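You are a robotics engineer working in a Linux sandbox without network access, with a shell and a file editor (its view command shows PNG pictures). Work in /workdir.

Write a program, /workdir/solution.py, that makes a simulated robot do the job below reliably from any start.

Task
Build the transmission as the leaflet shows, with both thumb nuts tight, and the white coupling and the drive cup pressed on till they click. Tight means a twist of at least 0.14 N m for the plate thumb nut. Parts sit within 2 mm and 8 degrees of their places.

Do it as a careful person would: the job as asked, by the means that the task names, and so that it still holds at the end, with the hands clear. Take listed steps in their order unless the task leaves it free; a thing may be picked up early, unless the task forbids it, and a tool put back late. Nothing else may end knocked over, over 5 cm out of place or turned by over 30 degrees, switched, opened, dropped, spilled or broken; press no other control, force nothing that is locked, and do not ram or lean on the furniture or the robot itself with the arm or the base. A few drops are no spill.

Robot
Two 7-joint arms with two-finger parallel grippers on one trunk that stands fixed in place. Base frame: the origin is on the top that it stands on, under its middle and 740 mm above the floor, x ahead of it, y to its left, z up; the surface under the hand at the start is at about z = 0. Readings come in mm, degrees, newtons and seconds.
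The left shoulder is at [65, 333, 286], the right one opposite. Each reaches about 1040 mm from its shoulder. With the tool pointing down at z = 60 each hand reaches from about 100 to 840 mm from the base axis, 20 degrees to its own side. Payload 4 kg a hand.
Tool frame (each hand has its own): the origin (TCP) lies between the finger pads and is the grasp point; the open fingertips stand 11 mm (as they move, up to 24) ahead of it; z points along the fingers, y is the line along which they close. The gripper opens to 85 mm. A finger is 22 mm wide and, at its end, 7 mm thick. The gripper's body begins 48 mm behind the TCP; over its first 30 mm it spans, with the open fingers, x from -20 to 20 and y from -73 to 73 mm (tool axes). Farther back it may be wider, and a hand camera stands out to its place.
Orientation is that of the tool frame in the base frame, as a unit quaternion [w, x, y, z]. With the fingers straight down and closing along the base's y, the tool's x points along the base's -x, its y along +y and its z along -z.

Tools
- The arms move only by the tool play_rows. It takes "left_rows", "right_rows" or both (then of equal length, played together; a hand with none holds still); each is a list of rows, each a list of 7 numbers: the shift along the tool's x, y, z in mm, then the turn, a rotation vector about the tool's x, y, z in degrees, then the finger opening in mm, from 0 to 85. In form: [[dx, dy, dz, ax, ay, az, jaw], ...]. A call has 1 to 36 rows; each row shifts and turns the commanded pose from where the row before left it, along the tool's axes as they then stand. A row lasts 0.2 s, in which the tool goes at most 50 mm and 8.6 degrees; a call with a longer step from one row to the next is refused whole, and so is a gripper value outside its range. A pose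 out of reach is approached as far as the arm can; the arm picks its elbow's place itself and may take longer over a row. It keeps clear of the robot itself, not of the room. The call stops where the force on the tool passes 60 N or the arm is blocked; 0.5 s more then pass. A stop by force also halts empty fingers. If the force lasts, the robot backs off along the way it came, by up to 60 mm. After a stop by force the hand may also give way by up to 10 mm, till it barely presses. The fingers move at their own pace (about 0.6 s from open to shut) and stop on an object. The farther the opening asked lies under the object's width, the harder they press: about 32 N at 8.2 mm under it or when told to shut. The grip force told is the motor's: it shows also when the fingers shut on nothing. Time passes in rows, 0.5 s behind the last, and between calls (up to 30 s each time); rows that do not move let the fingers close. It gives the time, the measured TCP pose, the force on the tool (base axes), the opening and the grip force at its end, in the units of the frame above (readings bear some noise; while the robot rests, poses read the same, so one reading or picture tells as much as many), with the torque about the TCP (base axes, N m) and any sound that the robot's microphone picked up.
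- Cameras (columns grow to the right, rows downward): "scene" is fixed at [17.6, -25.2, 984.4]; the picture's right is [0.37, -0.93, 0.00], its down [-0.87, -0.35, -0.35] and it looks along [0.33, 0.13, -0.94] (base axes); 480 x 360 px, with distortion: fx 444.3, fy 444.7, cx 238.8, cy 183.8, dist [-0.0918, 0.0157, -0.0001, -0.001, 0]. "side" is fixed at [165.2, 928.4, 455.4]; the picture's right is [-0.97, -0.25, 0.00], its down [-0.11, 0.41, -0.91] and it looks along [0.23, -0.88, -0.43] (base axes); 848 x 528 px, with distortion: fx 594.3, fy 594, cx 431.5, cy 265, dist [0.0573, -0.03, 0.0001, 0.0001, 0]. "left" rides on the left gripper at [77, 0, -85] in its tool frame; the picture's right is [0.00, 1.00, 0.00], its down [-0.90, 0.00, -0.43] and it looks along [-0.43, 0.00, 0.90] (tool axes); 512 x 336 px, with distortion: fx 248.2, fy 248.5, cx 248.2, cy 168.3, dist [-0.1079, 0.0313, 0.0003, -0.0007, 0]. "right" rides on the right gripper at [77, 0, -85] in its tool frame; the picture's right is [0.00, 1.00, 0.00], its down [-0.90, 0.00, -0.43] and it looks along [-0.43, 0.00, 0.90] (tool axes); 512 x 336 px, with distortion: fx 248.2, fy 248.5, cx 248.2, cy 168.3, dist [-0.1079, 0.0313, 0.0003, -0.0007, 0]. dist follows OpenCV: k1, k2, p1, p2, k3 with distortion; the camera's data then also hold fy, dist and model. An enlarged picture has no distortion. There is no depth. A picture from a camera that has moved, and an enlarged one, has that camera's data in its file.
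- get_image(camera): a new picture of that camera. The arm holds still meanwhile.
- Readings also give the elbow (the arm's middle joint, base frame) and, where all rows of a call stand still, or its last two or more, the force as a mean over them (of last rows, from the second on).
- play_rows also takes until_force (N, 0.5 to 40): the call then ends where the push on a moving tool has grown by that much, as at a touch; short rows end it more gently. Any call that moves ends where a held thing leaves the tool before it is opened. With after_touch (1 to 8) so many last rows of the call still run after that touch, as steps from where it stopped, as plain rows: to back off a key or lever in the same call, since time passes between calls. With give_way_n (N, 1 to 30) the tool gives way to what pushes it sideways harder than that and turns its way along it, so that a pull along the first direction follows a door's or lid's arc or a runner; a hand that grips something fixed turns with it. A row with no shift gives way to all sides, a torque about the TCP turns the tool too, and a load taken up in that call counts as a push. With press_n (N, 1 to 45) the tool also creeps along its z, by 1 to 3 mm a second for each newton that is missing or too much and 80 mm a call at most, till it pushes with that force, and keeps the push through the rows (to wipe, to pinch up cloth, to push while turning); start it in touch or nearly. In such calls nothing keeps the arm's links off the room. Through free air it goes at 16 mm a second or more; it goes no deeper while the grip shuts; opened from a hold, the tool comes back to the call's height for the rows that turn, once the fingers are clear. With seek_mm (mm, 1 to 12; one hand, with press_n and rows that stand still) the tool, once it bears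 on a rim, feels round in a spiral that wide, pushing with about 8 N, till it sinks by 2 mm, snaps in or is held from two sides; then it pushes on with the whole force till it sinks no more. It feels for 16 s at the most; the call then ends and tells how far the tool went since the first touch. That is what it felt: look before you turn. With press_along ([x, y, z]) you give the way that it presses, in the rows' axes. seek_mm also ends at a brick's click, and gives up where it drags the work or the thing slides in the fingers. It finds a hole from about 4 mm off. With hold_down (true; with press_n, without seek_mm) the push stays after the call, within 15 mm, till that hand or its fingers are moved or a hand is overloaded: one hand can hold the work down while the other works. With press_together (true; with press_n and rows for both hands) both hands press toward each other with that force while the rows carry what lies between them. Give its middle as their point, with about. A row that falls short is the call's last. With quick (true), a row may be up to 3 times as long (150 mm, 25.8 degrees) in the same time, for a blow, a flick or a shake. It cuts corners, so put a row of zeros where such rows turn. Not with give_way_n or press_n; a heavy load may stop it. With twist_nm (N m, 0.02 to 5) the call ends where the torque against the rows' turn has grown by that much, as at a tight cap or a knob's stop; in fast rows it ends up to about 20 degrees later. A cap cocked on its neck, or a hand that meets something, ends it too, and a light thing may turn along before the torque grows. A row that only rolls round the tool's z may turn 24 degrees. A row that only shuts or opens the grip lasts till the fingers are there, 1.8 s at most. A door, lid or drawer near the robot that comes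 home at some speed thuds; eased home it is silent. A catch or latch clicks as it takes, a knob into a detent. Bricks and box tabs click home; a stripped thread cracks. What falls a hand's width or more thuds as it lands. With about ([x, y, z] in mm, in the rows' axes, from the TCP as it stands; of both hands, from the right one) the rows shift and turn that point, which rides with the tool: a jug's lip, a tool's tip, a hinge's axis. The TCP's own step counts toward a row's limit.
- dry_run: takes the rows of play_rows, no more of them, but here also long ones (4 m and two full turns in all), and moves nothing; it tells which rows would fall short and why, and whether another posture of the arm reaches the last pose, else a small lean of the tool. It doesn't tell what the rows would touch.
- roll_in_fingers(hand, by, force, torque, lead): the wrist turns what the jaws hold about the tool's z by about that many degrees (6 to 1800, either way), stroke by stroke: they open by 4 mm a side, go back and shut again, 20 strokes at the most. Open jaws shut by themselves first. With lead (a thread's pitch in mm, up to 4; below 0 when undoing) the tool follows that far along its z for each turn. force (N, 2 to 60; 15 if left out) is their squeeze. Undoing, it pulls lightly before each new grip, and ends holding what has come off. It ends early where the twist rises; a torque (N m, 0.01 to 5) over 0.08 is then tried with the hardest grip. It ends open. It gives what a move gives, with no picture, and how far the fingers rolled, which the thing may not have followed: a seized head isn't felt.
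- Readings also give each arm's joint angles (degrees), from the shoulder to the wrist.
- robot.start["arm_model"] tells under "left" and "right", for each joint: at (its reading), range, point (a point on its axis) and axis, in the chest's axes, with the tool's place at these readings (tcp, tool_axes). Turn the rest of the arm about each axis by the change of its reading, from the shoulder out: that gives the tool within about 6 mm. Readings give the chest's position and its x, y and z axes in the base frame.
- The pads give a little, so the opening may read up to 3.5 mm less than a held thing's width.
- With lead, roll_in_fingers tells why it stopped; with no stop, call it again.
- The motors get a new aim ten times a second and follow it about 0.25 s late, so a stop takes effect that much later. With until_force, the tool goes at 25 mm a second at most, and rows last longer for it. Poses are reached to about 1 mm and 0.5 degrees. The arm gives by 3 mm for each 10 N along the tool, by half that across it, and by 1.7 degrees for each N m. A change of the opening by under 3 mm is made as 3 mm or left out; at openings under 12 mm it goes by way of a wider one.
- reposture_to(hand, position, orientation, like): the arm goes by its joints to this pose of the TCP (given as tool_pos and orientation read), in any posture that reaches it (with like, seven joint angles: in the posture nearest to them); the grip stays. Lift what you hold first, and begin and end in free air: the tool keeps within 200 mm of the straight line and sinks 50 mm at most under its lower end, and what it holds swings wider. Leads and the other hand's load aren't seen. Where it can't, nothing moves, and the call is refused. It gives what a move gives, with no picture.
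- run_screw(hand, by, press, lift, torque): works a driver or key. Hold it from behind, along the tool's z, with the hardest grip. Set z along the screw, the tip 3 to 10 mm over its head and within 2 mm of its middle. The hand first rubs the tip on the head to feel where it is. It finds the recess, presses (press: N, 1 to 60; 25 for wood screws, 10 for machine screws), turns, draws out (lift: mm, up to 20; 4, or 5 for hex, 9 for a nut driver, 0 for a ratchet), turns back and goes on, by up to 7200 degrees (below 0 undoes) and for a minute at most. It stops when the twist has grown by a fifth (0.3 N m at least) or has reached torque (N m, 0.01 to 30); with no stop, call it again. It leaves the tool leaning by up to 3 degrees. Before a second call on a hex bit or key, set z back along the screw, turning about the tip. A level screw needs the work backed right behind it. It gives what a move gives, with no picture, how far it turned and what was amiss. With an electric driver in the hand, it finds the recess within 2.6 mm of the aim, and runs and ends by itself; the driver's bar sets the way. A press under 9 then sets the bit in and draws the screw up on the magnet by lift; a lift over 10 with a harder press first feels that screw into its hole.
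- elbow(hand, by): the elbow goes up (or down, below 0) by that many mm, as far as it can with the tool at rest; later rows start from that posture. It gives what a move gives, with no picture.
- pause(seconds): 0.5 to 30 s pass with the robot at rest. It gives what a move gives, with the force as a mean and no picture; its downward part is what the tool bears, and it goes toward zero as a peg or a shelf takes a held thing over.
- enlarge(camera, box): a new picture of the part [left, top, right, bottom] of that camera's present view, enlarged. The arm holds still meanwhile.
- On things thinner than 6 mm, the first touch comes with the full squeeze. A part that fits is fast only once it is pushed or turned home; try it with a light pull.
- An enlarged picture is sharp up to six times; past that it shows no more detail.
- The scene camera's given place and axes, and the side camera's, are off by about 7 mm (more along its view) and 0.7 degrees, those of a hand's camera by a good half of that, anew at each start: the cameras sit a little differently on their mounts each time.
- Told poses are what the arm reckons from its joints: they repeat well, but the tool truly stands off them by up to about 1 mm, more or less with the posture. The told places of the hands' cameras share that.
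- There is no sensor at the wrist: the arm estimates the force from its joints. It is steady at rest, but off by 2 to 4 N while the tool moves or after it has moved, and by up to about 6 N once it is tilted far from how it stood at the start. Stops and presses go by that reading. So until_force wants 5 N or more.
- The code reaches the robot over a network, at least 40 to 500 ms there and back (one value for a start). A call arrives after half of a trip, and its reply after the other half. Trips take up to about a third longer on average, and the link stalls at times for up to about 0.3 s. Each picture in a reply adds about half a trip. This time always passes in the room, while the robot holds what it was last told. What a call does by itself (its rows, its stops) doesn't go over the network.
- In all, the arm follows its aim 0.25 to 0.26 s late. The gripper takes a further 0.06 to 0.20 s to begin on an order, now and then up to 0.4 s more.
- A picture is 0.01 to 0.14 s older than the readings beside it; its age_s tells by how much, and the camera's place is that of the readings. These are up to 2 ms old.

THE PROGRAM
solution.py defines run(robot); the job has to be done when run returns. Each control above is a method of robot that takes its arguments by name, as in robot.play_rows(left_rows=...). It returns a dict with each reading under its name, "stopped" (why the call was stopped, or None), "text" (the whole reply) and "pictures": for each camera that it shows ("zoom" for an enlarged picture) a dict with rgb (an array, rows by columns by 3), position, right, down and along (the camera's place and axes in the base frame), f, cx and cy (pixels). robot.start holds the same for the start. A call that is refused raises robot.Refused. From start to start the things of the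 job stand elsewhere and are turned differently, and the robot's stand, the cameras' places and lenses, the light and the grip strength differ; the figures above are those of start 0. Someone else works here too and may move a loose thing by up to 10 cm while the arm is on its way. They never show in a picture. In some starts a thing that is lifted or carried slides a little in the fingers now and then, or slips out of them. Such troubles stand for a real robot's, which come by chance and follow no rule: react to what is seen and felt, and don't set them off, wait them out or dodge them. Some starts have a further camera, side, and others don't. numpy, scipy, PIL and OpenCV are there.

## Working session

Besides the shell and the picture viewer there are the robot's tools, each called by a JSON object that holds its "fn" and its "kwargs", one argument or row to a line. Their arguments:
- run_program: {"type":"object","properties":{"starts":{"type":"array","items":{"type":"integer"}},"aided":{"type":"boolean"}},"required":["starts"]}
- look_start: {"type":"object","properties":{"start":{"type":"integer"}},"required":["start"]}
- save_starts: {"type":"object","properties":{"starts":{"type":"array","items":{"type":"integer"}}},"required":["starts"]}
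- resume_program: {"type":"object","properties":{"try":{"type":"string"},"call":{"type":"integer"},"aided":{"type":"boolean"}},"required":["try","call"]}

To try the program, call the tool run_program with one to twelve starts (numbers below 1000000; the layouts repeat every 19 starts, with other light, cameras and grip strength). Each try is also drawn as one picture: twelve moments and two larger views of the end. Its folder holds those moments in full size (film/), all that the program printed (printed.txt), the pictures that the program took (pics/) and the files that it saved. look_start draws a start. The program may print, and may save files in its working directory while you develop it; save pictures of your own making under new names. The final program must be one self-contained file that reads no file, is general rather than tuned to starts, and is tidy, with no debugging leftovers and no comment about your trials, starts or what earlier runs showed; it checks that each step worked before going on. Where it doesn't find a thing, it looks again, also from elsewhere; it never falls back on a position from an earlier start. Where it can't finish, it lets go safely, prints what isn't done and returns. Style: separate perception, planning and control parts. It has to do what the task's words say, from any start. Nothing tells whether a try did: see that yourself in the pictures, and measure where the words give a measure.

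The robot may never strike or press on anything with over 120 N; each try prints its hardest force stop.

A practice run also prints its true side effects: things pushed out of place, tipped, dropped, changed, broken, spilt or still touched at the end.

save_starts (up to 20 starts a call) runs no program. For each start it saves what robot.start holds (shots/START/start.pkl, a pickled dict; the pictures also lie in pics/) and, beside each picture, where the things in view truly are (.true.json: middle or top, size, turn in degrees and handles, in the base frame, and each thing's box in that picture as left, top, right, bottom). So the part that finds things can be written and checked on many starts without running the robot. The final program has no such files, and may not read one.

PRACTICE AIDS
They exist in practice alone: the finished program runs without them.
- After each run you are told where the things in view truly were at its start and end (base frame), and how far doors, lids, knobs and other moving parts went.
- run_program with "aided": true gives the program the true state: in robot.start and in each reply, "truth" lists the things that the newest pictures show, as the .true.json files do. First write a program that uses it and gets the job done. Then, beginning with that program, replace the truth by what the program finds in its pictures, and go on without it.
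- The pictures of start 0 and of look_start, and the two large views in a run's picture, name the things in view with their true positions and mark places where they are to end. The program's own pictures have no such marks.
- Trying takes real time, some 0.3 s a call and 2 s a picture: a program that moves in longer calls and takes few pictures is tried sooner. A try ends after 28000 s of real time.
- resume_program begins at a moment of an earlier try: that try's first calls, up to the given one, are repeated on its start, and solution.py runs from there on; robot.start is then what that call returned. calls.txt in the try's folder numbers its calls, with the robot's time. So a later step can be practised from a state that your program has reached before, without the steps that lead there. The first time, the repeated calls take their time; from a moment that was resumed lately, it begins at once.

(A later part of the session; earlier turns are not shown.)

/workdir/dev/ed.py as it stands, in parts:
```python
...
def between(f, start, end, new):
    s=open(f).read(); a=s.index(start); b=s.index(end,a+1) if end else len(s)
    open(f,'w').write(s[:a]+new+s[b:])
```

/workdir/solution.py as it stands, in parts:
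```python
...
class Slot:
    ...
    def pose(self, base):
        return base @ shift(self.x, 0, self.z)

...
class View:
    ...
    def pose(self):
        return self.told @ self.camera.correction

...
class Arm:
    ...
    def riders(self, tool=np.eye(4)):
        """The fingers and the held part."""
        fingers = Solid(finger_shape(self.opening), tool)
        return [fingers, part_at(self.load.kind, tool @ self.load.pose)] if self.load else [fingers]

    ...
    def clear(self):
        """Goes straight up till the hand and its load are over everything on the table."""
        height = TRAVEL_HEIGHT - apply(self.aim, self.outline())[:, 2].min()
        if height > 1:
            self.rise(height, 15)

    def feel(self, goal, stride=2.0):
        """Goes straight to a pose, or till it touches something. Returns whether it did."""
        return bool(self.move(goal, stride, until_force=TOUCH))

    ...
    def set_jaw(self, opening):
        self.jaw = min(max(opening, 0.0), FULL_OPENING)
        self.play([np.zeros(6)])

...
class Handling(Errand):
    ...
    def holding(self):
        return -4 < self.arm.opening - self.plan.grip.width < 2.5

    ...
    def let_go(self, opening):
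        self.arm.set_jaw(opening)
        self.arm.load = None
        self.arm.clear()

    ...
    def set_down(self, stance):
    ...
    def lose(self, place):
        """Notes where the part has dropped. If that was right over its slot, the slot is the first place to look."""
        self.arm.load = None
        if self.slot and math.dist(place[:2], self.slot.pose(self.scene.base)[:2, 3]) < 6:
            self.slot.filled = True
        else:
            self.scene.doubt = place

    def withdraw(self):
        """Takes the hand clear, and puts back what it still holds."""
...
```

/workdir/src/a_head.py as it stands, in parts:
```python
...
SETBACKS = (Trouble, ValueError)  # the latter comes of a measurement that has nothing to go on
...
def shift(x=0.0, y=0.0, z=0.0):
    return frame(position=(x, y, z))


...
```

```bash
cd /workdir/dev; python3 - <<'E'
from ed import *
between(H,'    def withdraw(self):','class Fastening','''    def withdraw(self):
        """Takes the hand clear, and puts back what it still holds; failing that, on whatever is under it."""
        arm = self.arm
        for _ in range(3):
            arm.set_jaw(arm.jaw)
            if arm.load and not self.holding():
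                self.lose()
            with contextlib.suppress(*SETBACKS):
                arm.clear()
                if arm.load:
                    self.set_down(self.plan.pick)
                return
        if arm.load:
            arm.feel(shift(z=-arm.aim[2, 3]) @ arm.aim, 5)
            self.lose()
            self.let_go(self.plan.place.opening)


''')
between(H,'    def lose(self, place):','    def withdraw','''    def lose(self):
        """Notes where the part has left the hand. If that is right over its slot, the slot is looked at first."""
        place, self.arm.load = self.arm.riders(self.arm.pose)[1].middle, None
        if self.slot and math.dist(place[:2], self.slot.pose(self.scene.base)[:2, 3]) < 6:
            self.slot.filled = True
        else:
            self.scene.doubt = place

''')
E
cd ..; python3 dev/mk.py final && python3 -m pyflakes solution.py; awk 'length>120' solution.py | wc -l; sed -n 34,226p src/a_head.py; python3 dev/mk.py
```

```text
0
# ======================================================================================
# Geometry
# ======================================================================================

def frame(rotation=np.eye(3), position=(0, 0, 0)):
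    pose = np.eye(4)
    pose[:3, :3], pose[:3, 3] = rotation, position
    return pose


def inverse(pose):
    return np.linalg.inv(pose)


def apply(pose, points):
    return np.asarray(points) @ pose[:3, :3].T + pose[:3, 3]


def shift(x=0.0, y=0.0, z=0.0):
    return frame(position=(x, y, z))


def turn(axis, degrees):
    return frame(Rotation.from_euler(axis, degrees, degrees=True).as_matrix())


def twist(step):
    """The pose for a shift (first three numbers) and a rotation vector (last three)."""
    return frame(Rotation.from_rotvec(step[3:], degrees=True).as_matrix(), step[:3])


def untwist(pose):
    return np.r_[pose[:3, 3], Rotation.from_matrix(pose[:3, :3]).as_rotvec(degrees=True)]


def unit(vectors):
    return vectors / (np.linalg.norm(vectors, axis=-1, keepdims=True) + 1e-12)


def angle_between(a, b):
    return math.degrees(math.acos(np.clip(np.dot(a, b), -1, 1)))


def lean(pose):
    """The angle between a pose's z and the vertical."""
    return angle_between(pose[:3, 2], (0, 0, 1))


def heading(pose):
    return math.degrees(math.atan2(pose[1, 0], pose[0, 0]))


def along(start, end):
    """A pose at the start whose z points to the end."""
    return frame(Rotation.align_vectors([end - start], [(0, 0, 1)])[0].as_matrix(), start)


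def spun_like(pose, other):
    """The pose, turned about its z so that its x comes nearest to the other's."""
    return pose @ turn("z", heading(inverse(pose) @ other))


def grid(*axes):
    return np.stack(np.meshgrid(*axes, indexing="ij"), -1).reshape(-1, len(axes)).astype(float)


def span(reach, step):
    count = math.ceil(reach / step)
    return np.arange(-count, count + 1) * step


def circle(radius, z, x=0.0):
    """Edge samples (point and tangent) on a level circle."""
    angle = np.linspace(0, 2 * np.pi, max(16, int(5 * radius)), endpoint=False)
    cos, sin = np.cos(angle), np.sin(angle)
    return np.stack([x + radius * cos, radius * sin, z + 0 * angle, -sin, cos, 0 * angle], 1)


def line(start, end, step):
    start, end = np.array(start, float), np.array(end, float)
    count = max(2, int(np.linalg.norm(end - start) / step))
    share = (np.arange(count) + 0.5)[:, None] / count
    return np.hstack([start + share * (end - start), np.tile(unit(end - start), (count, 1))])


def polygon(corners, z, step=2.5):
    return np.vstack([line((*a, z), (*b, z), step) for a, b in zip(corners, corners[1:] + corners[:1])])


class Shape:
    """A union of upright cylinders (x, y, radius, z0, z1) and boxes (low corner, high corner),
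    with its sharp edges and, from the lowest up, its bores (x, radius, z0, z1)."""

    def __init__(self, edges=(), cylinders=(), boxes=(), bores=()):
        self.edges = np.vstack([np.zeros((0, 6)), *edges])
        self.cylinders, self.bores = list(cylinders), list(bores)
        self.boxes = [(np.array(low, float), np.array(high, float)) for low, high in boxes]
        bounds = self.boxes + [((x - r, y - r, z0), (x + r, y + r, z1)) for x, y, r, z0, z1 in self.cylinders]
        self.low, self.high = np.min([b[0] for b in bounds], 0), np.max([b[1] for b in bounds], 0)
        self.middle = (self.low + self.high) / 2
        self.size = np.linalg.norm(self.high - self.low) / 2

    def corners(self):
        return grid(*zip(self.low, self.high))

    def distance(self, points):
        """The distance of points from the solid; below zero inside it."""
        nearest = np.full(points.shape[:-1], np.inf)
        gaps = [np.maximum(low - points, points - high) for low, high in self.boxes]
        for x, y, radius, z0, z1 in self.cylinders:
            gaps.append(np.stack([np.hypot(points[..., 0] - x, points[..., 1] - y) - radius,
                                  np.maximum(z0 - points[..., 2], points[..., 2] - z1)], -1))
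        for gap in gaps:
            outside = np.sqrt((np.maximum(gap, 0) ** 2).sum(-1))
            nearest = np.minimum(nearest, outside + np.minimum(gap.max(-1), 0))
        return nearest

    def relief(self, points):
        """The height of the solid's top, straight over or under points."""
        flat, level = points[..., :2], np.full(points.shape[:-1], -np.inf)
        tops = [(((flat > low[:2]) & (flat < high[:2])).all(-1), high[2]) for low, high in self.boxes]
        tops += [(np.linalg.norm(flat - (x, y), axis=-1) < radius, z1) for x, y, radius, _, z1 in self.cylinders]
        for within, top in tops:
            level[within & (level < top)] = top
        for x, radius, z0, z1 in reversed(self.bores):
            level[(np.linalg.norm(flat - (x, 0), axis=-1) < radius) & (level == z1)] = z0
        return level

    def hides(self, points, eye, margin):
        """Which points the solid, grown by a margin, hides from the eye."""
        points, hidden = points.copy(), np.zeros(len(points), bool)
        for x, radius, z0, z1 in self.bores:
            within = (np.hypot(points[:, 0] - x, points[:, 1]) < radius + 0.1) & \
                     (points[:, 2] > z0 - 0.1) & (points[:, 2] < z1)
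            inner = points[within]
            points[within] = inner + (eye - inner) * ((z1 - inner[:, 2]) / (eye[2] - inner[:, 2]))[:, None]
            hidden |= within & (np.hypot(points[:, 0] - x, points[:, 1]) > radius + 0.1)
        ray = eye - points + 1e-9
        for low, high in self.boxes:
            a, b = (low - margin - points) / ray, (high + margin - points) / ray
            hidden |= np.maximum(np.minimum(a, b).max(1), 0) < np.minimum(np.maximum(a, b).min(1), 1)
        for x, y, radius, z0, z1 in self.cylinders:
            a, b = (z0 - margin - points[:, 2]) / ray[:, 2], (z1 + margin - points[:, 2]) / ray[:, 2]
            enter, leave = np.maximum(np.minimum(a, b), 0), np.minimum(np.maximum(a, b), 1)
            off, flat = points[:, :2] - (x, y), ray[:, :2]
            closest = np.clip(-(off * flat).sum(1) / (flat ** 2).sum(1), enter, leave)
            hidden |= (enter < leave) & (((off + closest[:, None] * flat) ** 2).sum(1) < (radius + margin) ** 2)
        return hidden

    def outline(self, eye):
        """Samples of the edges and silhouettes that an eye sees."""
        samples = [self.edges]
        for x, y, radius, z0, z1 in self.cylinders:
            away = math.hypot(eye[0] - x, eye[1] - y)
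            if away > radius + 0.15 * abs(eye[2] - z1):
                for side in (-1, 1):
                    angle = math.atan2(eye[1] - y, eye[0] - x) + side * math.acos(radius / away)
                    foot = (x + radius * math.cos(angle), y + radius * math.sin(angle))
                    step = 1.2 * math.hypot(away, eye[2] - z1) / away
                    samples.append(line((*foot, z0), (*foot, z1), step))
        samples = np.vstack(samples)
        return samples[~self.hides(samples[:, :3], eye, -0.15)]


@dataclass(eq=False)
class Solid:
    shape: Shape
    pose: np.ndarray

    @property
    def middle(self):
        return apply(self.pose, self.shape.middle)

    def corners(self):
        return apply(self.pose, self.shape.corners())

    def distance(self, points):
        return self.shape.distance(apply(inverse(self.pose), points))

    def hides(self, points, eye, margin=0.7):
        back = inverse(self.pose)
        return self.shape.hides(apply(back, points), apply(back, eye), margin)


def gap(points, solids, radii=0.0):
    """The least distance from points, or from balls round them, to solids."""
    least = 60.0
    low, high = points.min(0), points.max(0)
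    for solid in solids:
        middle = solid.middle
        if np.linalg.norm(np.clip(middle, low, high) - middle) < solid.shape.size + np.max(radii) + least:
            least = min(least, (solid.distance(points) - radii).min())
    return least
python3.13: No module named pyflakes
```

{"fn": "run_program", "kwargs": {
  "starts": [124,125,126,127,128,129,130,131,132,133,134,135]
}}

```text
start 124: the program ran to its end; ended at 1246 s after 646 calls; force stops 0; side effects: none; picture: runs/029_start124/film.png
truly, at the start (base frame, mm): transmission base middle [338.0, 34.0, 35.0], turned -90.0 degrees; sealed bearing middle [296.0, 325.0, 18.0], turned -90.0 degrees; sealed bearing middle [296.0, 269.0, 18.0], turned -90.0 degrees; sealed bearing middle [296.0, 213.0, 18.0], turned -90.0 degrees; sealed bearing middle [244.0, 325.0, 18.0], turned -90.0 degrees; sealed bearing middle [244.0, 269.0, 18.0], turned -90.0 degrees; sealed bearing middle [244.0, 213.0, 18.0], turned -90.0 degrees; small gear middle [455.0, -14.0, 28.0], turned 92.0 degrees; idler gear middle [214.0, 381.0, 24.0], turned -100.0 degrees; large gear middle [215.0, -17.0, 28.0], turned 4.0 degrees; pillar sleeve middle [262.0, 134.0, 16.0], turned 23.0 degrees; pillar sleeve middle [302.0, 407.0, 8.0], turned -180.0 degrees; upper plate middle [394.0, -194.0, 19.0], turned -94.0 degrees; plate thumb nut middle [410.0, 114.0, 7.0], turned 60.0 degrees; plate thumb nut middle [233.0, 85.0, 7.0], turned 10.0 degrees; motor coupling middle [198.0, -268.0, 15.0], turned -166.0 degrees
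truly, at the end (base frame, mm): transmission base middle [338.0, 34.0, 35.0], turned -90.0 degrees; sealed bearing middle [338.0, 73.0, 62.0], turned -104.0 degrees; sealed bearing middle [338.0, 46.0, 62.0], turned -105.0 degrees; sealed bearing middle [339.0, 5.0, 62.0], turned -105.0 degrees; sealed bearing middle [338.0, 73.0, 24.0], turned -104.0 degrees; sealed bearing middle [338.0, 46.0, 24.0], turned -105.0 degrees; sealed bearing middle [339.0, 5.0, 24.0], turned -105.0 degrees; small gear middle [338.0, 73.0, 46.0], turned 107.0 degrees; idler gear middle [338.0, 46.0, 42.0], turned -130.0 degrees; large gear middle [339.0, 5.0, 46.0], turned -13.0 degrees; pillar sleeve middle [338.0, 108.0, 39.0], turned 23.0 degrees; pillar sleeve middle [338.0, -40.0, 39.0], turned -68.0 degrees; upper plate middle [338.0, 34.0, 59.0], turned -90.0 degrees; plate thumb nut middle [338.0, 108.0, 69.0], turned -105.0 degrees; plate thumb nut middle [338.0, -40.0, 69.0], turned -175.0 degrees; motor coupling middle [338.0, 73.0, 74.0], turned -140.0 degrees
                                                                                                                                                                                                                                                                                                                                                                                                                                                                                                                                                                                                                                                                                                                                                                                                                                                                                                                                                                                                                                                                                                                                                                                                                                                                                                                                                                               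                                                                                                                                                                                                                                                                                                                                                                                                                                                                                                                                                                                                                                                                                                                                                                                                                                                                                                                                                                                                                                                                                                                                  
TROUBLES 1 ['501:thumb nut at the axle end:the thumb nut has been moved'] cpu 130

start 125: the program ran to its end; ended at 1255 s after 648 calls; force stops 0; side effects: none; picture: runs/029_start125/film.png
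truly, at the start (base frame, mm): transmission base middle [338.0, -16.0, 35.0], turned -90.0 degrees; sealed bearing middle [296.0, 275.0, 18.0], turned -90.0 degrees; sealed bearing middle [296.0, 219.0, 18.0], turned -90.0 degrees; sealed bearing middle [296.0, 163.0, 18.0], turned -90.0 degrees; sealed bearing middle [244.0, 275.0, 18.0], turned -90.0 degrees; sealed bearing middle [244.0, 219.0, 18.0], turned -90.0 degrees; sealed bearing middle [244.0, 163.0, 18.0], turned -90.0 degrees; small gear middle [173.0, 363.0, 28.0], turned 122.0 degrees; idler gear middle [298.0, 387.0, 24.0], turned 141.0 degrees; large gear middle [198.0, -51.0, 28.0], turned -75.0 degrees; pillar sleeve middle [114.0, 265.0, 16.0], turned -169.0 degrees; pillar sleeve middle [548.0, 274.0, 16.0], turned 32.0 degrees; upper plate middle [398.0, -251.0, 19.0], turned -90.0 degrees; plate thumb nut middle [282.0, -357.0, 11.0], turned 67.0 degrees; plate thumb nut middle [251.0, 63.0, 7.0], turned -55.0 degrees; motor coupling middle [252.0, -53.0, 8.0], turned -179.0 degrees
truly, at the end (base frame, mm): transmission base middle [338.0, -16.0, 35.0], turned -90.0 degrees; sealed bearing middle [338.0, -5.0, 62.0], turned -106.0 degrees; sealed bearing middle [338.0, -45.0, 24.0], turned 23.0 degrees; sealed bearing middle [338.0, 23.0, 24.0], turned -61.0 degrees; sealed bearing middle [338.0, -6.0, 24.0], turned -106.0 degrees; sealed bearing middle [339.0, 23.0, 62.0], turned -101.0 degrees; sealed bearing middle [339.0, -45.0, 62.0], turned -119.0 degrees; small gear middle [338.0, 23.0, 46.0], turned 80.0 degrees; idler gear middle [338.0, -5.0, 42.0], turned 101.0 degrees; large gear middle [339.0, -45.0, 46.0], turned -89.0 degrees; pillar sleeve middle [338.0, -90.0, 39.0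], turned 176.0 degrees; pillar sleeve middle [338.0, 57.0, 39.0], turned 16.0 degrees; upper plate middle [338.0, -16.0, 59.0], turned -90.0 degrees; plate thumb nut middle [338.0, -90.0, 69.0], turned 6.0 degrees; plate thumb nut middle [338.0, 58.0, 69.0], turned 124.0 degrees; motor coupling middle [338.0, 23.0, 74.0], turned -163.0 degrees
                                                                                                                                                                                                                                                                                                                                                                                                                                                                                                                                                                                                                                                                                                                                                                                                                                                                                                                                                                                                                                                                                                                                                                                                                                                                                                                                                                                                                                                                                                                                                                                                                                                                                                                                                                                                                                                                                                                                                                                                                                                                                                                                     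                                                                                                                                                                                                                                                                                                                                         
TROUBLES 1 ['150:lower axle bearing:the right arm was stopped: stopped in row 3 (right hand): the held thi'] cpu 181

start 126: the program ran to its end; ended at 1448 s after 765 calls; force stops 0; side effects: none; picture: runs/029_start126/film.png
truly, at the start (base frame, mm): transmission base middle [293.0, -49.0, 35.0], turned -90.0 degrees; sealed bearing middle [246.0, 225.0, 18.0], turned -90.0 degrees; sealed bearing middle [246.0, 169.0, 18.0], turned -90.0 degrees; sealed bearing middle [246.0, 113.0, 18.0], turned -90.0 degrees; sealed bearing middle [194.0, 225.0, 18.0], turned -90.0 degrees; sealed bearing middle [194.0, 169.0, 18.0], turned -90.0 degrees; sealed bearing middle [194.0, 113.0, 18.0], turned -90.0 degrees; small gear middle [489.0, 270.0, 28.0], turned -70.0 degrees; idler gear middle [46.0, 227.0, 24.0], turned -66.0 degrees; large gear middle [465.0, 203.0, 28.0], turned 179.0 degrees; pillar sleeve middle [147.0, -19.0, 16.0], turned -98.0 degrees; pillar sleeve middle [160.0, 129.0, 23.0], turned 79.0 degrees; upper plate middle [337.0, -289.0, 19.0], turned -86.0 degrees; plate thumb nut middle [184.0, -273.0, 14.0], turned 18.0 degrees; plate thumb nut middle [122.0, -143.0, 7.0], turned 27.0 degrees; motor coupling middle [464.0, -321.0, 8.0], turned 89.0 degrees
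truly, at the end (base frame, mm): transmission base middle [293.0, -49.0, 35.0], turned -90.0 degrees; sealed bearing middle [293.0, -78.0, 24.0], turned -121.0 degrees; sealed bearing middle [293.0, -78.0, 62.0], turned -118.0 degrees; sealed bearing middle [292.0, -11.0, 24.0], turned -45.0 degrees; sealed bearing middle [292.0, -38.0, 24.0], turned -105.0 degrees; sealed bearing middle [292.0, -38.0, 62.0], turned -120.0 degrees; sealed bearing middle [292.0, -10.0, 62.0], turned -105.0 degrees; small gear middle [292.0, -10.0, 46.0], turned -111.0 degrees; idler gear middle [292.0, -38.0, 42.0], turned 130.0 degrees; large gear middle [293.0, -78.0, 46.0], turned 134.0 degrees; pillar sleeve middle [293.0, 24.0, 39.0], turned -68.0 degrees; pillar sleeve middle [293.0, -123.0, 39.0], turned 53.0 degrees; upper plate middle [292.0, -49.0, 59.0], turned -90.0 degrees; plate thumb nut middle [293.0, -123.0, 69.0], turned -136.0 degrees; plate thumb nut middle [292.0, 25.0, 69.0], turned -109.0 degrees; motor coupling middle [292.0, -10.0, 74.0], turned 134.0 degrees
                                                                                                                                                                                                                                                                                                                                                                                                                                                                                                                                                                                                                                                                                                                                                                                                                                                                                                                                                                                                                                                                                                                                                                                                                                                                                                                                                                  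                                                                                                                                                                                                                                                                                                                                                                                                                                                                                                                                                                                                                                                                                                                                                                                                                                                                     
TROUBLES 5 ['217:idler gear:the idler gear has been moved', '285:idler gear:the idler gear lies otherwise than it seemed', '291:idler gear:the idler gear lies otherwise than it seemed', '323:idler gear:the idler gear is not in its place', '426:sleeve at the axle end:the right arm was stopped: stopped in row 6 (right hand): the held thi'] cpu 506

start 127: the program ran to its end; ended at 1213 s after 606 calls; force stops 0; side effects: none; picture: runs/029_start127/film.png
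truly, at the start (base frame, mm): transmission base middle [323.0, 90.0, 35.0], turned -104.0 degrees; sealed bearing middle [296.0, 375.0, 18.0], turned -90.0 degrees; sealed bearing middle [296.0, 319.0, 18.0], turned -90.0 degrees; sealed bearing middle [296.0, 263.0, 18.0], turned -90.0 degrees; sealed bearing middle [244.0, 375.0, 18.0], turned -90.0 degrees; sealed bearing middle [244.0, 319.0, 18.0], turned -90.0 degrees; sealed bearing middle [244.0, 263.0, 18.0], turned -90.0 degrees; small gear middle [193.0, 179.0, 28.0], turned 175.0 degrees; idler gear middle [226.0, 477.0, 24.0], turned 172.0 degrees; large gear middle [539.0, 353.0, 28.0], turned -6.0 degrees; pillar sleeve middle [183.0, 279.0, 8.0], turned 93.0 degrees; pillar sleeve middle [420.0, 20.0, 16.0], turned -46.0 degrees; upper plate middle [400.0, -150.0, 19.0], turned -90.0 degrees; plate thumb nut middle [164.0, -271.0, 7.0], turned 43.0 degrees; plate thumb nut middle [120.0, -236.0, 7.0], turned 4.0 degrees; motor coupling middle [250.0, -184.0, 15.0], turned -121.0 degrees
truly, at the end (base frame, mm): transmission base middle [323.0, 90.0, 35.0], turned -104.0 degrees; sealed bearing middle [316.0, 62.0, 62.0], turned -149.0 degrees; sealed bearing middle [315.0, 62.0, 24.0], turned -106.0 degrees; sealed bearing middle [332.0, 128.0, 62.0], turned -89.0 degrees; sealed bearing middle [325.0, 101.0, 62.0], turned -107.0 degrees; sealed bearing middle [332.0, 128.0, 24.0], turned -105.0 degrees; sealed bearing middle [325.0, 101.0, 24.0], turned -107.0 degrees; small gear middle [332.0, 128.0, 46.0], turned 162.0 degrees; idler gear middle [325.0, 101.0, 42.0], turned -174.0 degrees; large gear middle [315.0, 62.0, 46.0], turned -51.0 degrees; pillar sleeve middle [305.0, 18.0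, 39.0], turned -156.0 degrees; pillar sleeve middle [340.0, 161.0, 39.0], turned -29.0 degrees; upper plate middle [323.0, 91.0, 59.0], turned -104.0 degrees; plate thumb nut middle [340.0, 162.0, 69.0], turned -83.0 degrees; plate thumb nut middle [305.0, 18.0, 69.0], turned -150.0 degrees; motor coupling middle [332.0, 128.0, 74.0], turned -85.0 degrees
                                                                                                                                                                                                                                                                                                                                                                                                                                                                                                                                                                                                                                                                                                                                                                                                                                                                                                                                                                                                                                                                                                                                                                                                                                                                                                                                                                                                                                                                                                                                                                                                                                                                                                                                                                                                                                                                                                                                                                                                                                                                                                                         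                                                                                                                                                                                                                                                                                                                                                                                                                                                     
TROUBLES 0 [] cpu 99

start 128: the program ran to its end; ended at 1240 s after 631 calls; force stops 0; side effects: none; picture: runs/029_start128/film.png
truly, at the start (base frame, mm): transmission base middle [365.0, -114.0, 35.0], turned -83.0 degrees; sealed bearing middle [296.0, 175.0, 18.0], turned -90.0 degrees; sealed bearing middle [296.0, 119.0, 18.0], turned -90.0 degrees; sealed bearing middle [296.0, 63.0, 18.0], turned -90.0 degrees; sealed bearing middle [244.0, 175.0, 18.0], turned -90.0 degrees; sealed bearing middle [244.0, 119.0, 18.0], turned -90.0 degrees; sealed bearing middle [244.0, 63.0, 18.0], turned -90.0 degrees; small gear middle [331.0, 24.0, 35.0], turned -109.0 degrees; idler gear middle [250.0, 260.0, 24.0], turned 82.0 degrees; large gear middle [91.0, 141.0, 28.0], turned -53.0 degrees; pillar sleeve middle [511.0, 236.0, 16.0], turned -91.0 degrees; pillar sleeve middle [397.0, 207.0, 23.0], turned -84.0 degrees; upper plate middle [398.0, -351.0, 19.0], turned -90.0 degrees; plate thumb nut middle [194.0, -89.0, 7.0], turned -64.0 degrees; plate thumb nut middle [201.0, -185.0, 7.0], turned 85.0 degrees; motor coupling middle [204.0, -418.0, 15.0], turned 23.0 degrees
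truly, at the end (base frame, mm): transmission base middle [364.0, -114.0, 35.0], turned -83.0 degrees; sealed bearing middle [363.0, -103.0, 62.0], turned -121.0 degrees; sealed bearing middle [367.0, -143.0, 24.0], turned -105.0 degrees; sealed bearing middle [360.0, -75.0, 24.0], turned -45.0 degrees; sealed bearing middle [368.0, -143.0, 62.0], turned -129.0 degrees; sealed bearing middle [360.0, -75.0, 62.0], turned -129.0 degrees; sealed bearing middle [363.0, -103.0, 24.0], turned -60.0 degrees; small gear middle [360.0, -75.0, 46.0], turned -108.0 degrees; idler gear middle [362.0, -103.0, 42.0], turned 52.0 degrees; large gear middle [367.0, -143.0, 46.0], turned -96.0 degrees; pillar sleeve middle [373.0, -187.0, 39.0], turned -135.0 degrees; pillar sleeve middle [355.0, -40.0, 39.0], turned -114.0 degrees; upper plate middle [364.0, -113.0, 59.0], turned -84.0 degrees; plate thumb nut middle [356.0, -40.0, 69.0], turned 145.0 degrees; plate thumb nut middle [373.0, -187.0, 69.0], turned -67.0 degrees; motor coupling middle [360.0, -75.0, 74.0], turned 67.0 degrees
                                                                                                                                                                                                                                                                                                                                                                                                                                                                                                                                                                                                                                                                                                                                                                                                                                                                                                                                                                                                                                                                                                                                                                                                                                                                                                                                                          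                                                                                                                                                                                                                                                                                                                                                                                                                                                                                                                                                                                                                                                                                                                                                                                                                                                                                                                                                                                                                                                                                                                                                                     
TROUBLES 1 ['231:large gear:the large gear has been moved'] cpu 103

start 129: the program ran to its end; ended at 6402 s after 2496 calls; force stops 7, the hardest at 62 N; side effects: none; picture: runs/029_start129/film.png
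truly, at the start (base frame, mm): transmission base middle [328.0, -12.0, 35.0], turned -102.0 degrees; sealed bearing middle [296.0, 275.0, 18.0], turned -90.0 degrees; sealed bearing middle [296.0, 219.0, 18.0], turned -90.0 degrees; sealed bearing middle [296.0, 163.0, 18.0], turned -90.0 degrees; sealed bearing middle [244.0, 275.0, 18.0], turned -90.0 degrees; sealed bearing middle [244.0, 219.0, 18.0], turned -90.0 degrees; sealed bearing middle [244.0, 163.0, 18.0], turned -90.0 degrees; small gear middle [419.0, 346.0, 28.0], turned 162.0 degrees; idler gear middle [508.0, 295.0, 24.0], turned 178.0 degrees; large gear middle [160.0, 240.0, 28.0], turned 55.0 degrees; pillar sleeve middle [360.0, 138.0, 23.0], turned 114.0 degrees; pillar sleeve middle [241.0, 122.0, 23.0], turned 69.0 degrees; upper plate middle [398.0, -251.0, 19.0], turned -90.0 degrees; plate thumb nut middle [276.0, -163.0, 14.0], turned 78.0 degrees; plate thumb nut middle [289.0, -219.0, 14.0], turned 16.0 degrees; motor coupling middle [245.0, -302.0, 15.0], turned -143.0 degrees
truly, at the end (base frame, mm): transmission base middle [328.0, -12.0, 35.0], turned -102.0 degrees; sealed bearing middle [331.0, -1.0, 24.0], turned -106.0 degrees; sealed bearing middle [322.0, -40.0, 24.0], turned -105.0 degrees; sealed bearing middle [337.0, 26.0, 24.0], turned -76.0 degrees; sealed bearing middle [244.0, 275.0, 18.0], turned -90.0 degrees; sealed bearing middle [244.0, 219.0, 18.0], turned -90.0 degrees; sealed bearing middle [244.0, 163.0, 18.0], turned -90.0 degrees; small gear middle [337.0, 26.0, 46.0], turned 116.0 degrees; idler gear middle [582.0, 234.0, 15.0], turned -99.0 degrees; large gear middle [160.0, 240.0, 28.0], turned 55.0 degrees; pillar sleeve middle [360.0, 138.0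, 23.0], turned 114.0 degrees; pillar sleeve middle [241.0, 122.0, 23.0], turned 69.0 degrees; upper plate middle [398.0, -251.0, 19.0], turned -90.0 degrees; plate thumb nut middle [276.0, -163.0, 14.0], turned 78.0 degrees; plate thumb nut middle [289.0, -219.0, 14.0], turned 16.0 degrees; motor coupling middle [245.0, -302.0, 15.0], turned -143.0 degrees
                                                                                                                                                                                                                                                                                                                                                                                                                                                                                                                                                                                                                                                                                                                                                                                                                                                                                                                                                                                                                                                                                                                                                                                                                                                                                                                                                                                                                                                                                                                                                                                                                                                                                                                                                                                                                                                                                                                                                                                                                                             
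TROUBLES 16 ['202:idler gear:the idler gear has been moved', '231:idler gear:the fingers did not get hold of the idler gear', '451:idler gear:the fingers did not get hold of the idler gear', '532:idler gear:the idler gear has been moved', '713:idler gear:the left arm was stopped: stopped (left hand): the force on the tool p', '883:idler gear:the fingers did not get hold of the idler gear', '957:idler gear:the idler gear is no longer where it was', "1153:idler gear:the idler gear can't be gripped where it seems to lie"] cpu 5125

start 130: the program ran to its end; ended at 1162 s after 601 calls; force stops 0; side effects: none; picture: runs/029_start130/film.png
truly, at the start (base frame, mm): transmission base middle [322.0, -64.0, 35.0], turned -103.0 degrees; sealed bearing middle [296.0, 225.0, 18.0], turned -90.0 degrees; sealed bearing middle [296.0, 169.0, 18.0], turned -90.0 degrees; sealed bearing middle [296.0, 113.0, 18.0], turned -90.0 degrees; sealed bearing middle [244.0, 225.0, 18.0], turned -90.0 degrees; sealed bearing middle [244.0, 169.0, 18.0], turned -90.0 degrees; sealed bearing middle [244.0, 113.0, 18.0], turned -90.0 degrees; small gear middle [224.0, 71.0, 35.0], turned -58.0 degrees; idler gear middle [437.0, 203.0, 31.0], turned -11.0 degrees; large gear middle [527.0, 214.0, 28.0], turned -71.0 degrees; pillar sleeve middle [67.0, 79.0, 16.0], turned 42.0 degrees; pillar sleeve middle [176.0, -170.0, 16.0], turned 162.0 degrees; upper plate middle [398.0, -301.0, 19.0], turned -90.0 degrees; plate thumb nut middle [251.0, -354.0, 14.0], turned -114.0 degrees; plate thumb nut middle [221.0, -283.0, 14.0], turned 103.0 degrees; motor coupling middle [349.0, -206.0, 15.0], turned 174.0 degrees
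truly, at the end (base frame, mm): transmission base middle [322.0, -64.0, 35.0], turned -103.0 degrees; sealed bearing middle [330.0, -26.0, 62.0], turned -88.0 degrees; sealed bearing middle [325.0, -53.0, 24.0], turned -119.0 degrees; sealed bearing middle [330.0, -26.0, 24.0], turned -60.0 degrees; sealed bearing middle [325.0, -53.0, 62.0], turned -119.0 degrees; sealed bearing middle [315.0, -92.0, 62.0], turned -117.0 degrees; sealed bearing middle [315.0, -92.0, 24.0], turned -105.0 degrees; small gear middle [330.0, -26.0, 46.0], turned -56.0 degrees; idler gear middle [325.0, -53.0, 42.0], turned -41.0 degrees; large gear middle [315.0, -92.0, 46.0], turned -116.0 degrees; pillar sleeve middle [306.0, -136.0, 39.0], turned 12.0 degrees; pillar sleeve middle [338.0, 8.0, 39.0], turned -171.0 degrees; upper plate middle [322.0, -63.0, 59.0], turned -103.0 degrees; plate thumb nut middle [305.0, -136.0, 69.0], turned 95.0 degrees; plate thumb nut middle [338.0, 8.0, 69.0], turned -36.0 degrees; motor coupling middle [330.0, -26.0, 74.0], turned -172.0 degrees
                                                                                                                                                                                                                                                                                                                                                                                                                                                                                                                                                                                                                                                                                                                                                                                                                                                                                                                                                                                                                                                                                                                                                                                                                                                                                                                                                                    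                                                                                                                                                                                                                                                                                                                                                                                                                                                                                                                                                                                                                                                                                                                                                                                                                                                                                                                                                                                                                                                                                                                                                                                                          
TROUBLES 0 [] cpu 93

start 131: the program ran to its end; ended at 1152 s after 603 calls; force stops 0; side effects: none; picture: runs/029_start131/film.png
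truly, at the start (base frame, mm): transmission base middle [334.0, -8.0, 35.0], turned -80.0 degrees; sealed bearing middle [296.0, 275.0, 18.0], turned -90.0 degrees; sealed bearing middle [296.0, 219.0, 18.0], turned -90.0 degrees; sealed bearing middle [296.0, 163.0, 18.0], turned -90.0 degrees; sealed bearing middle [244.0, 275.0, 18.0], turned -90.0 degrees; sealed bearing middle [244.0, 219.0, 18.0], turned -90.0 degrees; sealed bearing middle [244.0, 163.0, 18.0], turned -90.0 degrees; small gear middle [524.0, 353.0, 28.0], turned 135.0 degrees; idler gear middle [438.0, 143.0, 31.0], turned 87.0 degrees; large gear middle [314.0, 349.0, 28.0], turned 93.0 degrees; pillar sleeve middle [189.0, -47.0, 16.0], turned 56.0 degrees; pillar sleeve middle [444.0, -107.0, 16.0], turned -149.0 degrees; upper plate middle [398.0, -251.0, 19.0], turned -90.0 degrees; plate thumb nut middle [242.0, -53.0, 7.0], turned 24.0 degrees; plate thumb nut middle [34.0, -161.0, 7.0], turned -23.0 degrees; motor coupling middle [231.0, -314.0, 15.0], turned -57.0 degrees
truly, at the end (base frame, mm): transmission base middle [334.0, -8.0, 35.0], turned -80.0 degrees; sealed bearing middle [339.0, -36.0, 24.0], turned -105.0 degrees; sealed bearing middle [333.0, 3.0, 24.0], turned -73.0 degrees; sealed bearing middle [328.0, 30.0, 24.0], turned -45.0 degrees; sealed bearing middle [333.0, 3.0, 62.0], turned -90.0 degrees; sealed bearing middle [340.0, -37.0, 62.0], turned -120.0 degrees; sealed bearing middle [328.0, 30.0, 62.0], turned -91.0 degrees; small gear middle [328.0, 30.0, 46.0], turned 91.0 degrees; idler gear middle [333.0, 3.0, 42.0], turned 56.0 degrees; large gear middle [339.0, -36.0, 46.0], turned 31.0 degrees; pillar sleeve middle [347.0, -81.0, 39.0], turned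 72.0 degrees; pillar sleeve middle [322.0, 65.0, 39.0], turned -150.0 degrees; upper plate middle [334.0, -8.0, 59.0], turned -80.0 degrees; plate thumb nut middle [321.0, 65.0, 69.0], turned -142.0 degrees; plate thumb nut middle [347.0, -81.0, 69.0], turned -143.0 degrees; motor coupling middle [328.0, 30.0, 74.0], turned -26.0 degrees
                                                                                                                                                                                                                                                                                                                                                                                                                                                                                                                                                                                                                                                                                                                                                                                                                                                                                                                                                                                                                                                                                                                                                                                                                                                                                                                                                                                                                                                                                                                                                                                                                                                                                                                                                                                                                                                                                                                                                                                                                                                                                                                                           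                                                                                                                                                                                                                                                                                                                                                                                                                                   
TROUBLES 0 [] cpu 86

start 132: the program ran to its end; ended at 3192 s after 1254 calls; force stops 0; side effects: none; picture: runs/029_start132/film.png
truly, at the start (base frame, mm): transmission base middle [299.0, 33.0, 35.0], turned -89.0 degrees; sealed bearing middle [246.0, 325.0, 18.0], turned -90.0 degrees; sealed bearing middle [246.0, 269.0, 18.0], turned -90.0 degrees; sealed bearing middle [246.0, 213.0, 18.0], turned -90.0 degrees; sealed bearing middle [194.0, 325.0, 18.0], turned -90.0 degrees; sealed bearing middle [194.0, 269.0, 18.0], turned -90.0 degrees; sealed bearing middle [194.0, 213.0, 18.0], turned -90.0 degrees; small gear middle [339.0, 384.0, 28.0], turned -23.0 degrees; idler gear middle [163.0, 142.0, 24.0], turned -175.0 degrees; large gear middle [177.0, 72.0, 28.0], turned -61.0 degrees; pillar sleeve middle [344.0, 260.0, 23.0], turned -8.0 degrees; pillar sleeve middle [442.0, 298.0, 16.0], turned 17.0 degrees; upper plate middle [348.0, -201.0, 19.0], turned -90.0 degrees; plate thumb nut middle [224.0, -316.0, 7.0], turned -154.0 degrees; plate thumb nut middle [177.0, -168.0, 14.0], turned -73.0 degrees; motor coupling middle [174.0, -285.0, 15.0], turned 179.0 degrees
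truly, at the end (base frame, mm): transmission base middle [299.0, 33.0, 35.0], turned -89.0 degrees; sealed bearing middle [299.0, 72.0, 24.0], turned -104.0 degrees; sealed bearing middle [299.0, 44.0, 24.0], turned -104.0 degrees; sealed bearing middle [246.0, 213.0, 18.0], turned -90.0 degrees; sealed bearing middle [299.0, 71.0, 63.0], turned -132.0 degrees; sealed bearing middle [248.0, 206.0, 25.0], turned 117.0 degrees; sealed bearing middle [300.0, 4.0, 24.0], turned -105.0 degrees; small gear middle [299.0, 72.0, 46.0], turned -11.0 degrees; idler gear middle [299.0, 44.0, 42.0], turned 170.0 degrees; large gear middle [300.0, 4.0, 46.0], turned -75.0 degrees; pillar sleeve middle [299.0, 107.0, 40.0], turned -8.0 degrees; pillar sleeve middle [300.0, -41.0, 40.0], turned -13.0 degrees; upper plate middle [299.0, 33.0, 59.0], turned -90.0 degrees; plate thumb nut middle [224.0, -316.0, 7.0], turned -154.0 degrees; plate thumb nut middle [177.0, -168.0, 14.0], turned -73.0 degrees; motor coupling middle [174.0, -285.0, 15.0], turned 179.0 degrees
                                                                                                                                                                                                                                                                                                                                                                                                                                                                                                                                                                                                                                                                                                                                                                                                                                                                                                                                                                                                                                                                                                                                                                                                                                                                                                                                                                              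                                                                                                                                                                                                                                                                                                                                                                                                                                                                                                                                                                                                                                    
TROUBLES 7 ['120:lower idler bearing:the right arm was stopped: stopped (right hand): the held thing left t', "531:upper plate:the upper plate can't be gripped where it seems to lie", '568:upper plate:the left arm was stopped: stopped in row 5 (left hand): the held thing', '601:upper plate:the left arm was stopped: stopped (left hand): the held thing left the', '682:upper idler bearing:the bearing lies otherwise than it seemed', '690:upper idler bearing:the bearing lies otherwise than it seemed', '986:upper idler bearing:no bearing is in sight'] cpu 1020

start 133: the program ran to its end; ended at 1210 s after 650 calls; force stops 0; side effects: none; picture: runs/029_start133/film.png
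truly, at the start (base frame, mm): transmission base middle [336.0, 82.0, 35.0], turned -87.0 degrees; sealed bearing middle [296.0, 375.0, 18.0], turned -90.0 degrees; sealed bearing middle [296.0, 319.0, 18.0], turned -90.0 degrees; sealed bearing middle [296.0, 263.0, 18.0], turned -90.0 degrees; sealed bearing middle [244.0, 375.0, 18.0], turned -90.0 degrees; sealed bearing middle [244.0, 319.0, 18.0], turned -90.0 degrees; sealed bearing middle [244.0, 263.0, 18.0], turned -90.0 degrees; small gear middle [530.0, 352.0, 28.0], turned -75.0 degrees; idler gear middle [178.0, 469.0, 24.0], turned 87.0 degrees; large gear middle [376.0, 227.0, 35.0], turned -164.0 degrees; pillar sleeve middle [205.0, 227.0, 23.0], turned 164.0 degrees; pillar sleeve middle [105.0, 228.0, 16.0], turned 18.0 degrees; upper plate middle [398.0, -151.0, 19.0], turned -90.0 degrees; plate thumb nut middle [205.0, -18.0, 7.0], turned 27.0 degrees; plate thumb nut middle [184.0, 85.0, 7.0], turned -22.0 degrees; motor coupling middle [242.0, 47.0, 8.0], turned 118.0 degrees
truly, at the end (base frame, mm): transmission base middle [335.0, 82.0, 35.0], turned -87.0 degrees; sealed bearing middle [337.0, 53.0, 62.0], turned -150.0 degrees; sealed bearing middle [334.0, 94.0, 24.0], turned -101.0 degrees; sealed bearing middle [333.0, 122.0, 62.0], turned -102.0 degrees; sealed bearing middle [334.0, 94.0, 62.0], turned -102.0 degrees; sealed bearing middle [333.0, 121.0, 24.0], turned -104.0 degrees; sealed bearing middle [337.0, 54.0, 24.0], turned -104.0 degrees; small gear middle [333.0, 121.0, 46.0], turned -101.0 degrees; idler gear middle [334.0, 94.0, 42.0], turned -1.0 degrees; large gear middle [337.0, 53.0, 46.0], turned 167.0 degrees; pillar sleeve middle [331.0, 156.0, 39.0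], turned 149.0 degrees; upper plate middle [335.0, 82.0, 59.0], turned -87.0 degrees; plate thumb nut middle [332.0, 156.0, 69.0], turned -110.0 degrees; plate thumb nut middle [339.0, 8.0, 69.0], turned -173.0 degrees; motor coupling middle [333.0, 121.0, 74.0], turned 133.0 degrees; drive cup middle [337.0, 53.0, 78.0], turned -70.0 degrees
                                                                                                                                                                                                                                                                                                                                                                                                                                                                                                                                                                                                                                                                                                                                                                                                                                                                                                                                                                                                                                                                                                                                                                                                                                                                                                                                                                                                                                                                                                                                                                                                                                                                                                                                                                                                                                                                                                                                                                                                                                                                                                                                      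                                                                                                                                                                                                                                                                            
TROUBLES 2 ['125:lower idler bearing:the right arm was stopped: stopped in row 4 (right hand): the held thi', '129:lower idler bearing:the bearing is not in its place'] cpu 145

start 134: the program ran to its end; ended at 1266 s after 627 calls; force stops 0; side effects: none; picture: runs/029_start134/film.png
truly, at the start (base frame, mm): transmission base middle [361.0, 41.0, 35.0], turned -82.0 degrees; sealed bearing middle [284.0, 319.0, 18.0], turned -91.0 degrees; sealed bearing middle [283.0, 263.0, 18.0], turned -91.0 degrees; sealed bearing middle [281.0, 207.0, 18.0], turned -91.0 degrees; sealed bearing middle [232.0, 320.0, 18.0], turned -91.0 degrees; sealed bearing middle [231.0, 265.0, 18.0], turned -91.0 degrees; sealed bearing middle [229.0, 209.0, 18.0], turned -91.0 degrees; small gear middle [259.0, 413.0, 28.0], turned -150.0 degrees; idler gear middle [168.0, 386.0, 24.0], turned 119.0 degrees; large gear middle [463.0, 358.0, 24.0], turned -168.0 degrees; pillar sleeve middle [237.0, 143.0, 8.0], turned -179.0 degrees; pillar sleeve middle [238.0, -34.0, 16.0], turned -88.0 degrees; upper plate middle [398.0, -201.0, 19.0], turned -90.0 degrees; plate thumb nut middle [190.0, 59.0, 7.0], turned -26.0 degrees; plate thumb nut middle [446.0, -82.0, 7.0], turned 80.0 degrees; motor coupling middle [244.0, -224.0, 15.0], turned 125.0 degrees
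truly, at the end (base frame, mm): transmission base middle [361.0, 40.0, 35.0], turned -82.0 degrees; sealed bearing middle [355.0, 79.0, 24.0], turned -105.0 degrees; sealed bearing middle [359.0, 51.0, 24.0], turned -89.0 degrees; sealed bearing middle [365.0, 12.0, 24.0], turned -106.0 degrees; sealed bearing middle [365.0, 11.0, 62.0], turned -124.0 degrees; sealed bearing middle [359.0, 51.0, 62.0], turned -91.0 degrees; sealed bearing middle [355.0, 78.0, 62.0], turned -97.0 degrees; small gear middle [355.0, 78.0, 46.0], turned -163.0 degrees; idler gear middle [359.0, 51.0, 42.0], turned 74.0 degrees; large gear middle [365.0, 11.0, 46.0], turned 176.0 degrees; pillar sleeve middle [372.0, -33.0, 39.0], turned -116.0 degrees; upper plate middle [360.0, 40.0, 59.0], turned -82.0 degrees; plate thumb nut middle [350.0, 114.0, 69.0], turned 155.0 degrees; plate thumb nut middle [372.0, -33.0, 69.0], turned -71.0 degrees; motor coupling middle [355.0, 78.0, 74.0], turned 151.0 degrees; drive cup middle [365.0, 11.0, 78.0], turned -66.0 degrees
                                                                                                                                                                                                                                                                                                                                                                                                                                                                                                                                                                                                                                                                                                                                                                                                                                                                                                                                                                                                                                                                                                                                                                                                                                                                                                                                                                                      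                                                                                                                                                                                                                                                                                                                                                                                                                                                                                                                                                                                                                                                                                                                                                                                                                                                                                                                                                                                                                                                                                                                                                                                       
TROUBLES 0 [] cpu 123

start 135: the program ran to its end; ended at 1225 s after 639 calls; force stops 0; side effects: none; picture: runs/029_start135/film.png
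truly, at the start (base frame, mm): transmission base middle [284.0, 24.0, 35.0], turned -99.0 degrees; sealed bearing middle [246.0, 325.0, 18.0], turned -90.0 degrees; sealed bearing middle [246.0, 269.0, 18.0], turned -90.0 degrees; sealed bearing middle [246.0, 213.0, 18.0], turned -90.0 degrees; sealed bearing middle [194.0, 325.0, 18.0], turned -90.0 degrees; sealed bearing middle [194.0, 269.0, 18.0], turned -90.0 degrees; sealed bearing middle [194.0, 213.0, 18.0], turned -90.0 degrees; small gear middle [233.0, 398.0, 28.0], turned 37.0 degrees; idler gear middle [466.0, 284.0, 24.0], turned 146.0 degrees; large gear middle [67.0, 173.0, 28.0], turned 155.0 degrees; pillar sleeve middle [137.0, 137.0, 16.0], turned -19.0 degrees; pillar sleeve middle [306.0, 358.0, 23.0], turned 95.0 degrees; upper plate middle [348.0, -201.0, 19.0], turned -90.0 degrees; plate thumb nut middle [187.0, -60.0, 7.0], turned 127.0 degrees; plate thumb nut middle [174.0, -261.0, 14.0], turned 14.0 degrees; motor coupling middle [397.0, -11.0, 8.0], turned -34.0 degrees
truly, at the end (base frame, mm): transmission base middle [282.0, 24.0, 35.0], turned -99.0 degrees; sealed bearing middle [288.0, 63.0, 24.0], turned -104.0 degrees; sealed bearing middle [284.0, 35.0, 24.0], turned -106.0 degrees; sealed bearing middle [289.0, 63.0, 62.0], turned -98.0 degrees; sealed bearing middle [279.0, -4.0, 62.0], turned -114.0 degrees; sealed bearing middle [278.0, -4.0, 24.0], turned -89.0 degrees; sealed bearing middle [284.0, 35.0, 62.0], turned -105.0 degrees; small gear middle [288.0, 63.0, 46.0], turned 18.0 degrees; idler gear middle [284.0, 35.0, 42.0], turned 101.0 degrees; pillar sleeve middle [294.0, 98.0, 39.0], turned -34.0 degrees; pillar sleeve middle [271.0, -49.0, 39.0],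 turned -25.0 degrees; upper plate middle [282.0, 24.0, 59.0], turned -99.0 degrees; plate thumb nut middle [294.0, 98.0, 69.0], turned -16.0 degrees; plate thumb nut middle [271.0, -49.0, 69.0], turned -120.0 degrees; motor coupling middle [288.0, 63.0, 74.0], turned -37.0 degrees; drive cup middle [279.0, -4.0, 78.0], turned -80.0 degrees
                                                                                                                                                                                                                                                                                                                                                                                                                                                                                                                                                                                                                                                                                                                                                                                                                                                                                                                                                                                                                                                                                                                                                                                                                                                                                                                                                                                                                                                                                                                                                                                                                                                                                                                                                                                                                                                                                                                                                                                                                                                                                                                                         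                                                                                                                                                                                                                                                                                                                                    
TROUBLES 1 ['386:upper idler bearing:the right arm was stopped: stopped in row 5 (right hand): the held thi'] cpu 118
```

```bash
cd /workdir; cat src/a_head.py | head -60; wc -l src/*; cat dev/mk.py; cat dev/ed.py
```

```text
"""Builds the crawler transmission shown on the leaflet, with two arms and their hand cameras.

Parts of this file: geometry, the kit, perception, planning, control and the job.
Lengths are in mm and angles in degrees; a pose is a 4 x 4 matrix.
"""
import contextlib
import itertools
import math
from dataclasses import dataclass, field
from enum import IntEnum
from functools import cache, cached_property, partial

import cv2
import numpy as np
from scipy import ndimage, optimize
from scipy.spatial.transform import Rotation


class Trouble(Exception):
    """A step did not go as planned, and may be tried again."""


class NoWay(Trouble):
    """The arm can't get to where it was meant to go."""


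class GiveUp(Exception):
    """The job cannot be finished."""


SETBACKS = (Trouble, ValueError)  # the latter comes of a measurement that has nothing to go on


# ======================================================================================
# Geometry
# ======================================================================================

def frame(rotation=np.eye(3), position=(0, 0, 0)):
    pose = np.eye(4)
    pose[:3, :3], pose[:3, 3] = rotation, position
    return pose


def inverse(pose):
    return np.linalg.inv(pose)


def apply(pose, points):
    return np.asarray(points) @ pose[:3, :3].T + pose[:3, 3]


def shift(x=0.0, y=0.0, z=0.0):
    return frame(position=(x, y, z))


def turn(axis, degrees):
    return frame(Rotation.from_euler(axis, degrees, degrees=True).as_matrix())


def twist(step):
   226 src/a_head.py
   198 src/b_kit.py
   346 src/c_see.py
   637 src/d_scene.py
    53 src/e_plan.py
   441 src/f_grasp.py
   248 src/g_arm.py
   449 src/h_job.py
  2598 total
import sys, glob, zlib, base64
src='\n\n'.join(open(f).read().strip('\n')+'\n' for f in sorted(glob.glob('/workdir/src/*.py')))
if len(sys.argv)>1 and sys.argv[1]=='final': open('/workdir/solution.py','w').write(src); sys.exit()
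st=''; extra=''
for a in sys.argv[1:]:
    if a.endswith('.pkl'): st=base64.b64encode(zlib.compress(open(a,'rb').read())).decode()
    elif a.endswith('.py'): extra+=open(a).read()
open('/workdir/solution.py','w').write(src+f'\nSTATE={st!r}\n'+open('/workdir/dev/t_debug.py').read()+extra)
A,B,C,D,E,F,G,H=['/workdir/src/'+n for n in ('a_head.py','b_kit.py','c_see.py','d_scene.py','e_plan.py','f_grasp.py','g_arm.py','h_job.py')]
T='/workdir/dev/t_debug.py'
def sub(f, old, new, count=1):
    s=open(f).read()
    assert old in s, (f, old)
    open(f,'w').write(s.replace(old,new,count))
def between(f, start, end, new):
    s=open(f).read(); a=s.index(start); b=s.index(end,a+1) if end else len(s)
    open(f,'w').write(s[:a]+new+s[b:])
```

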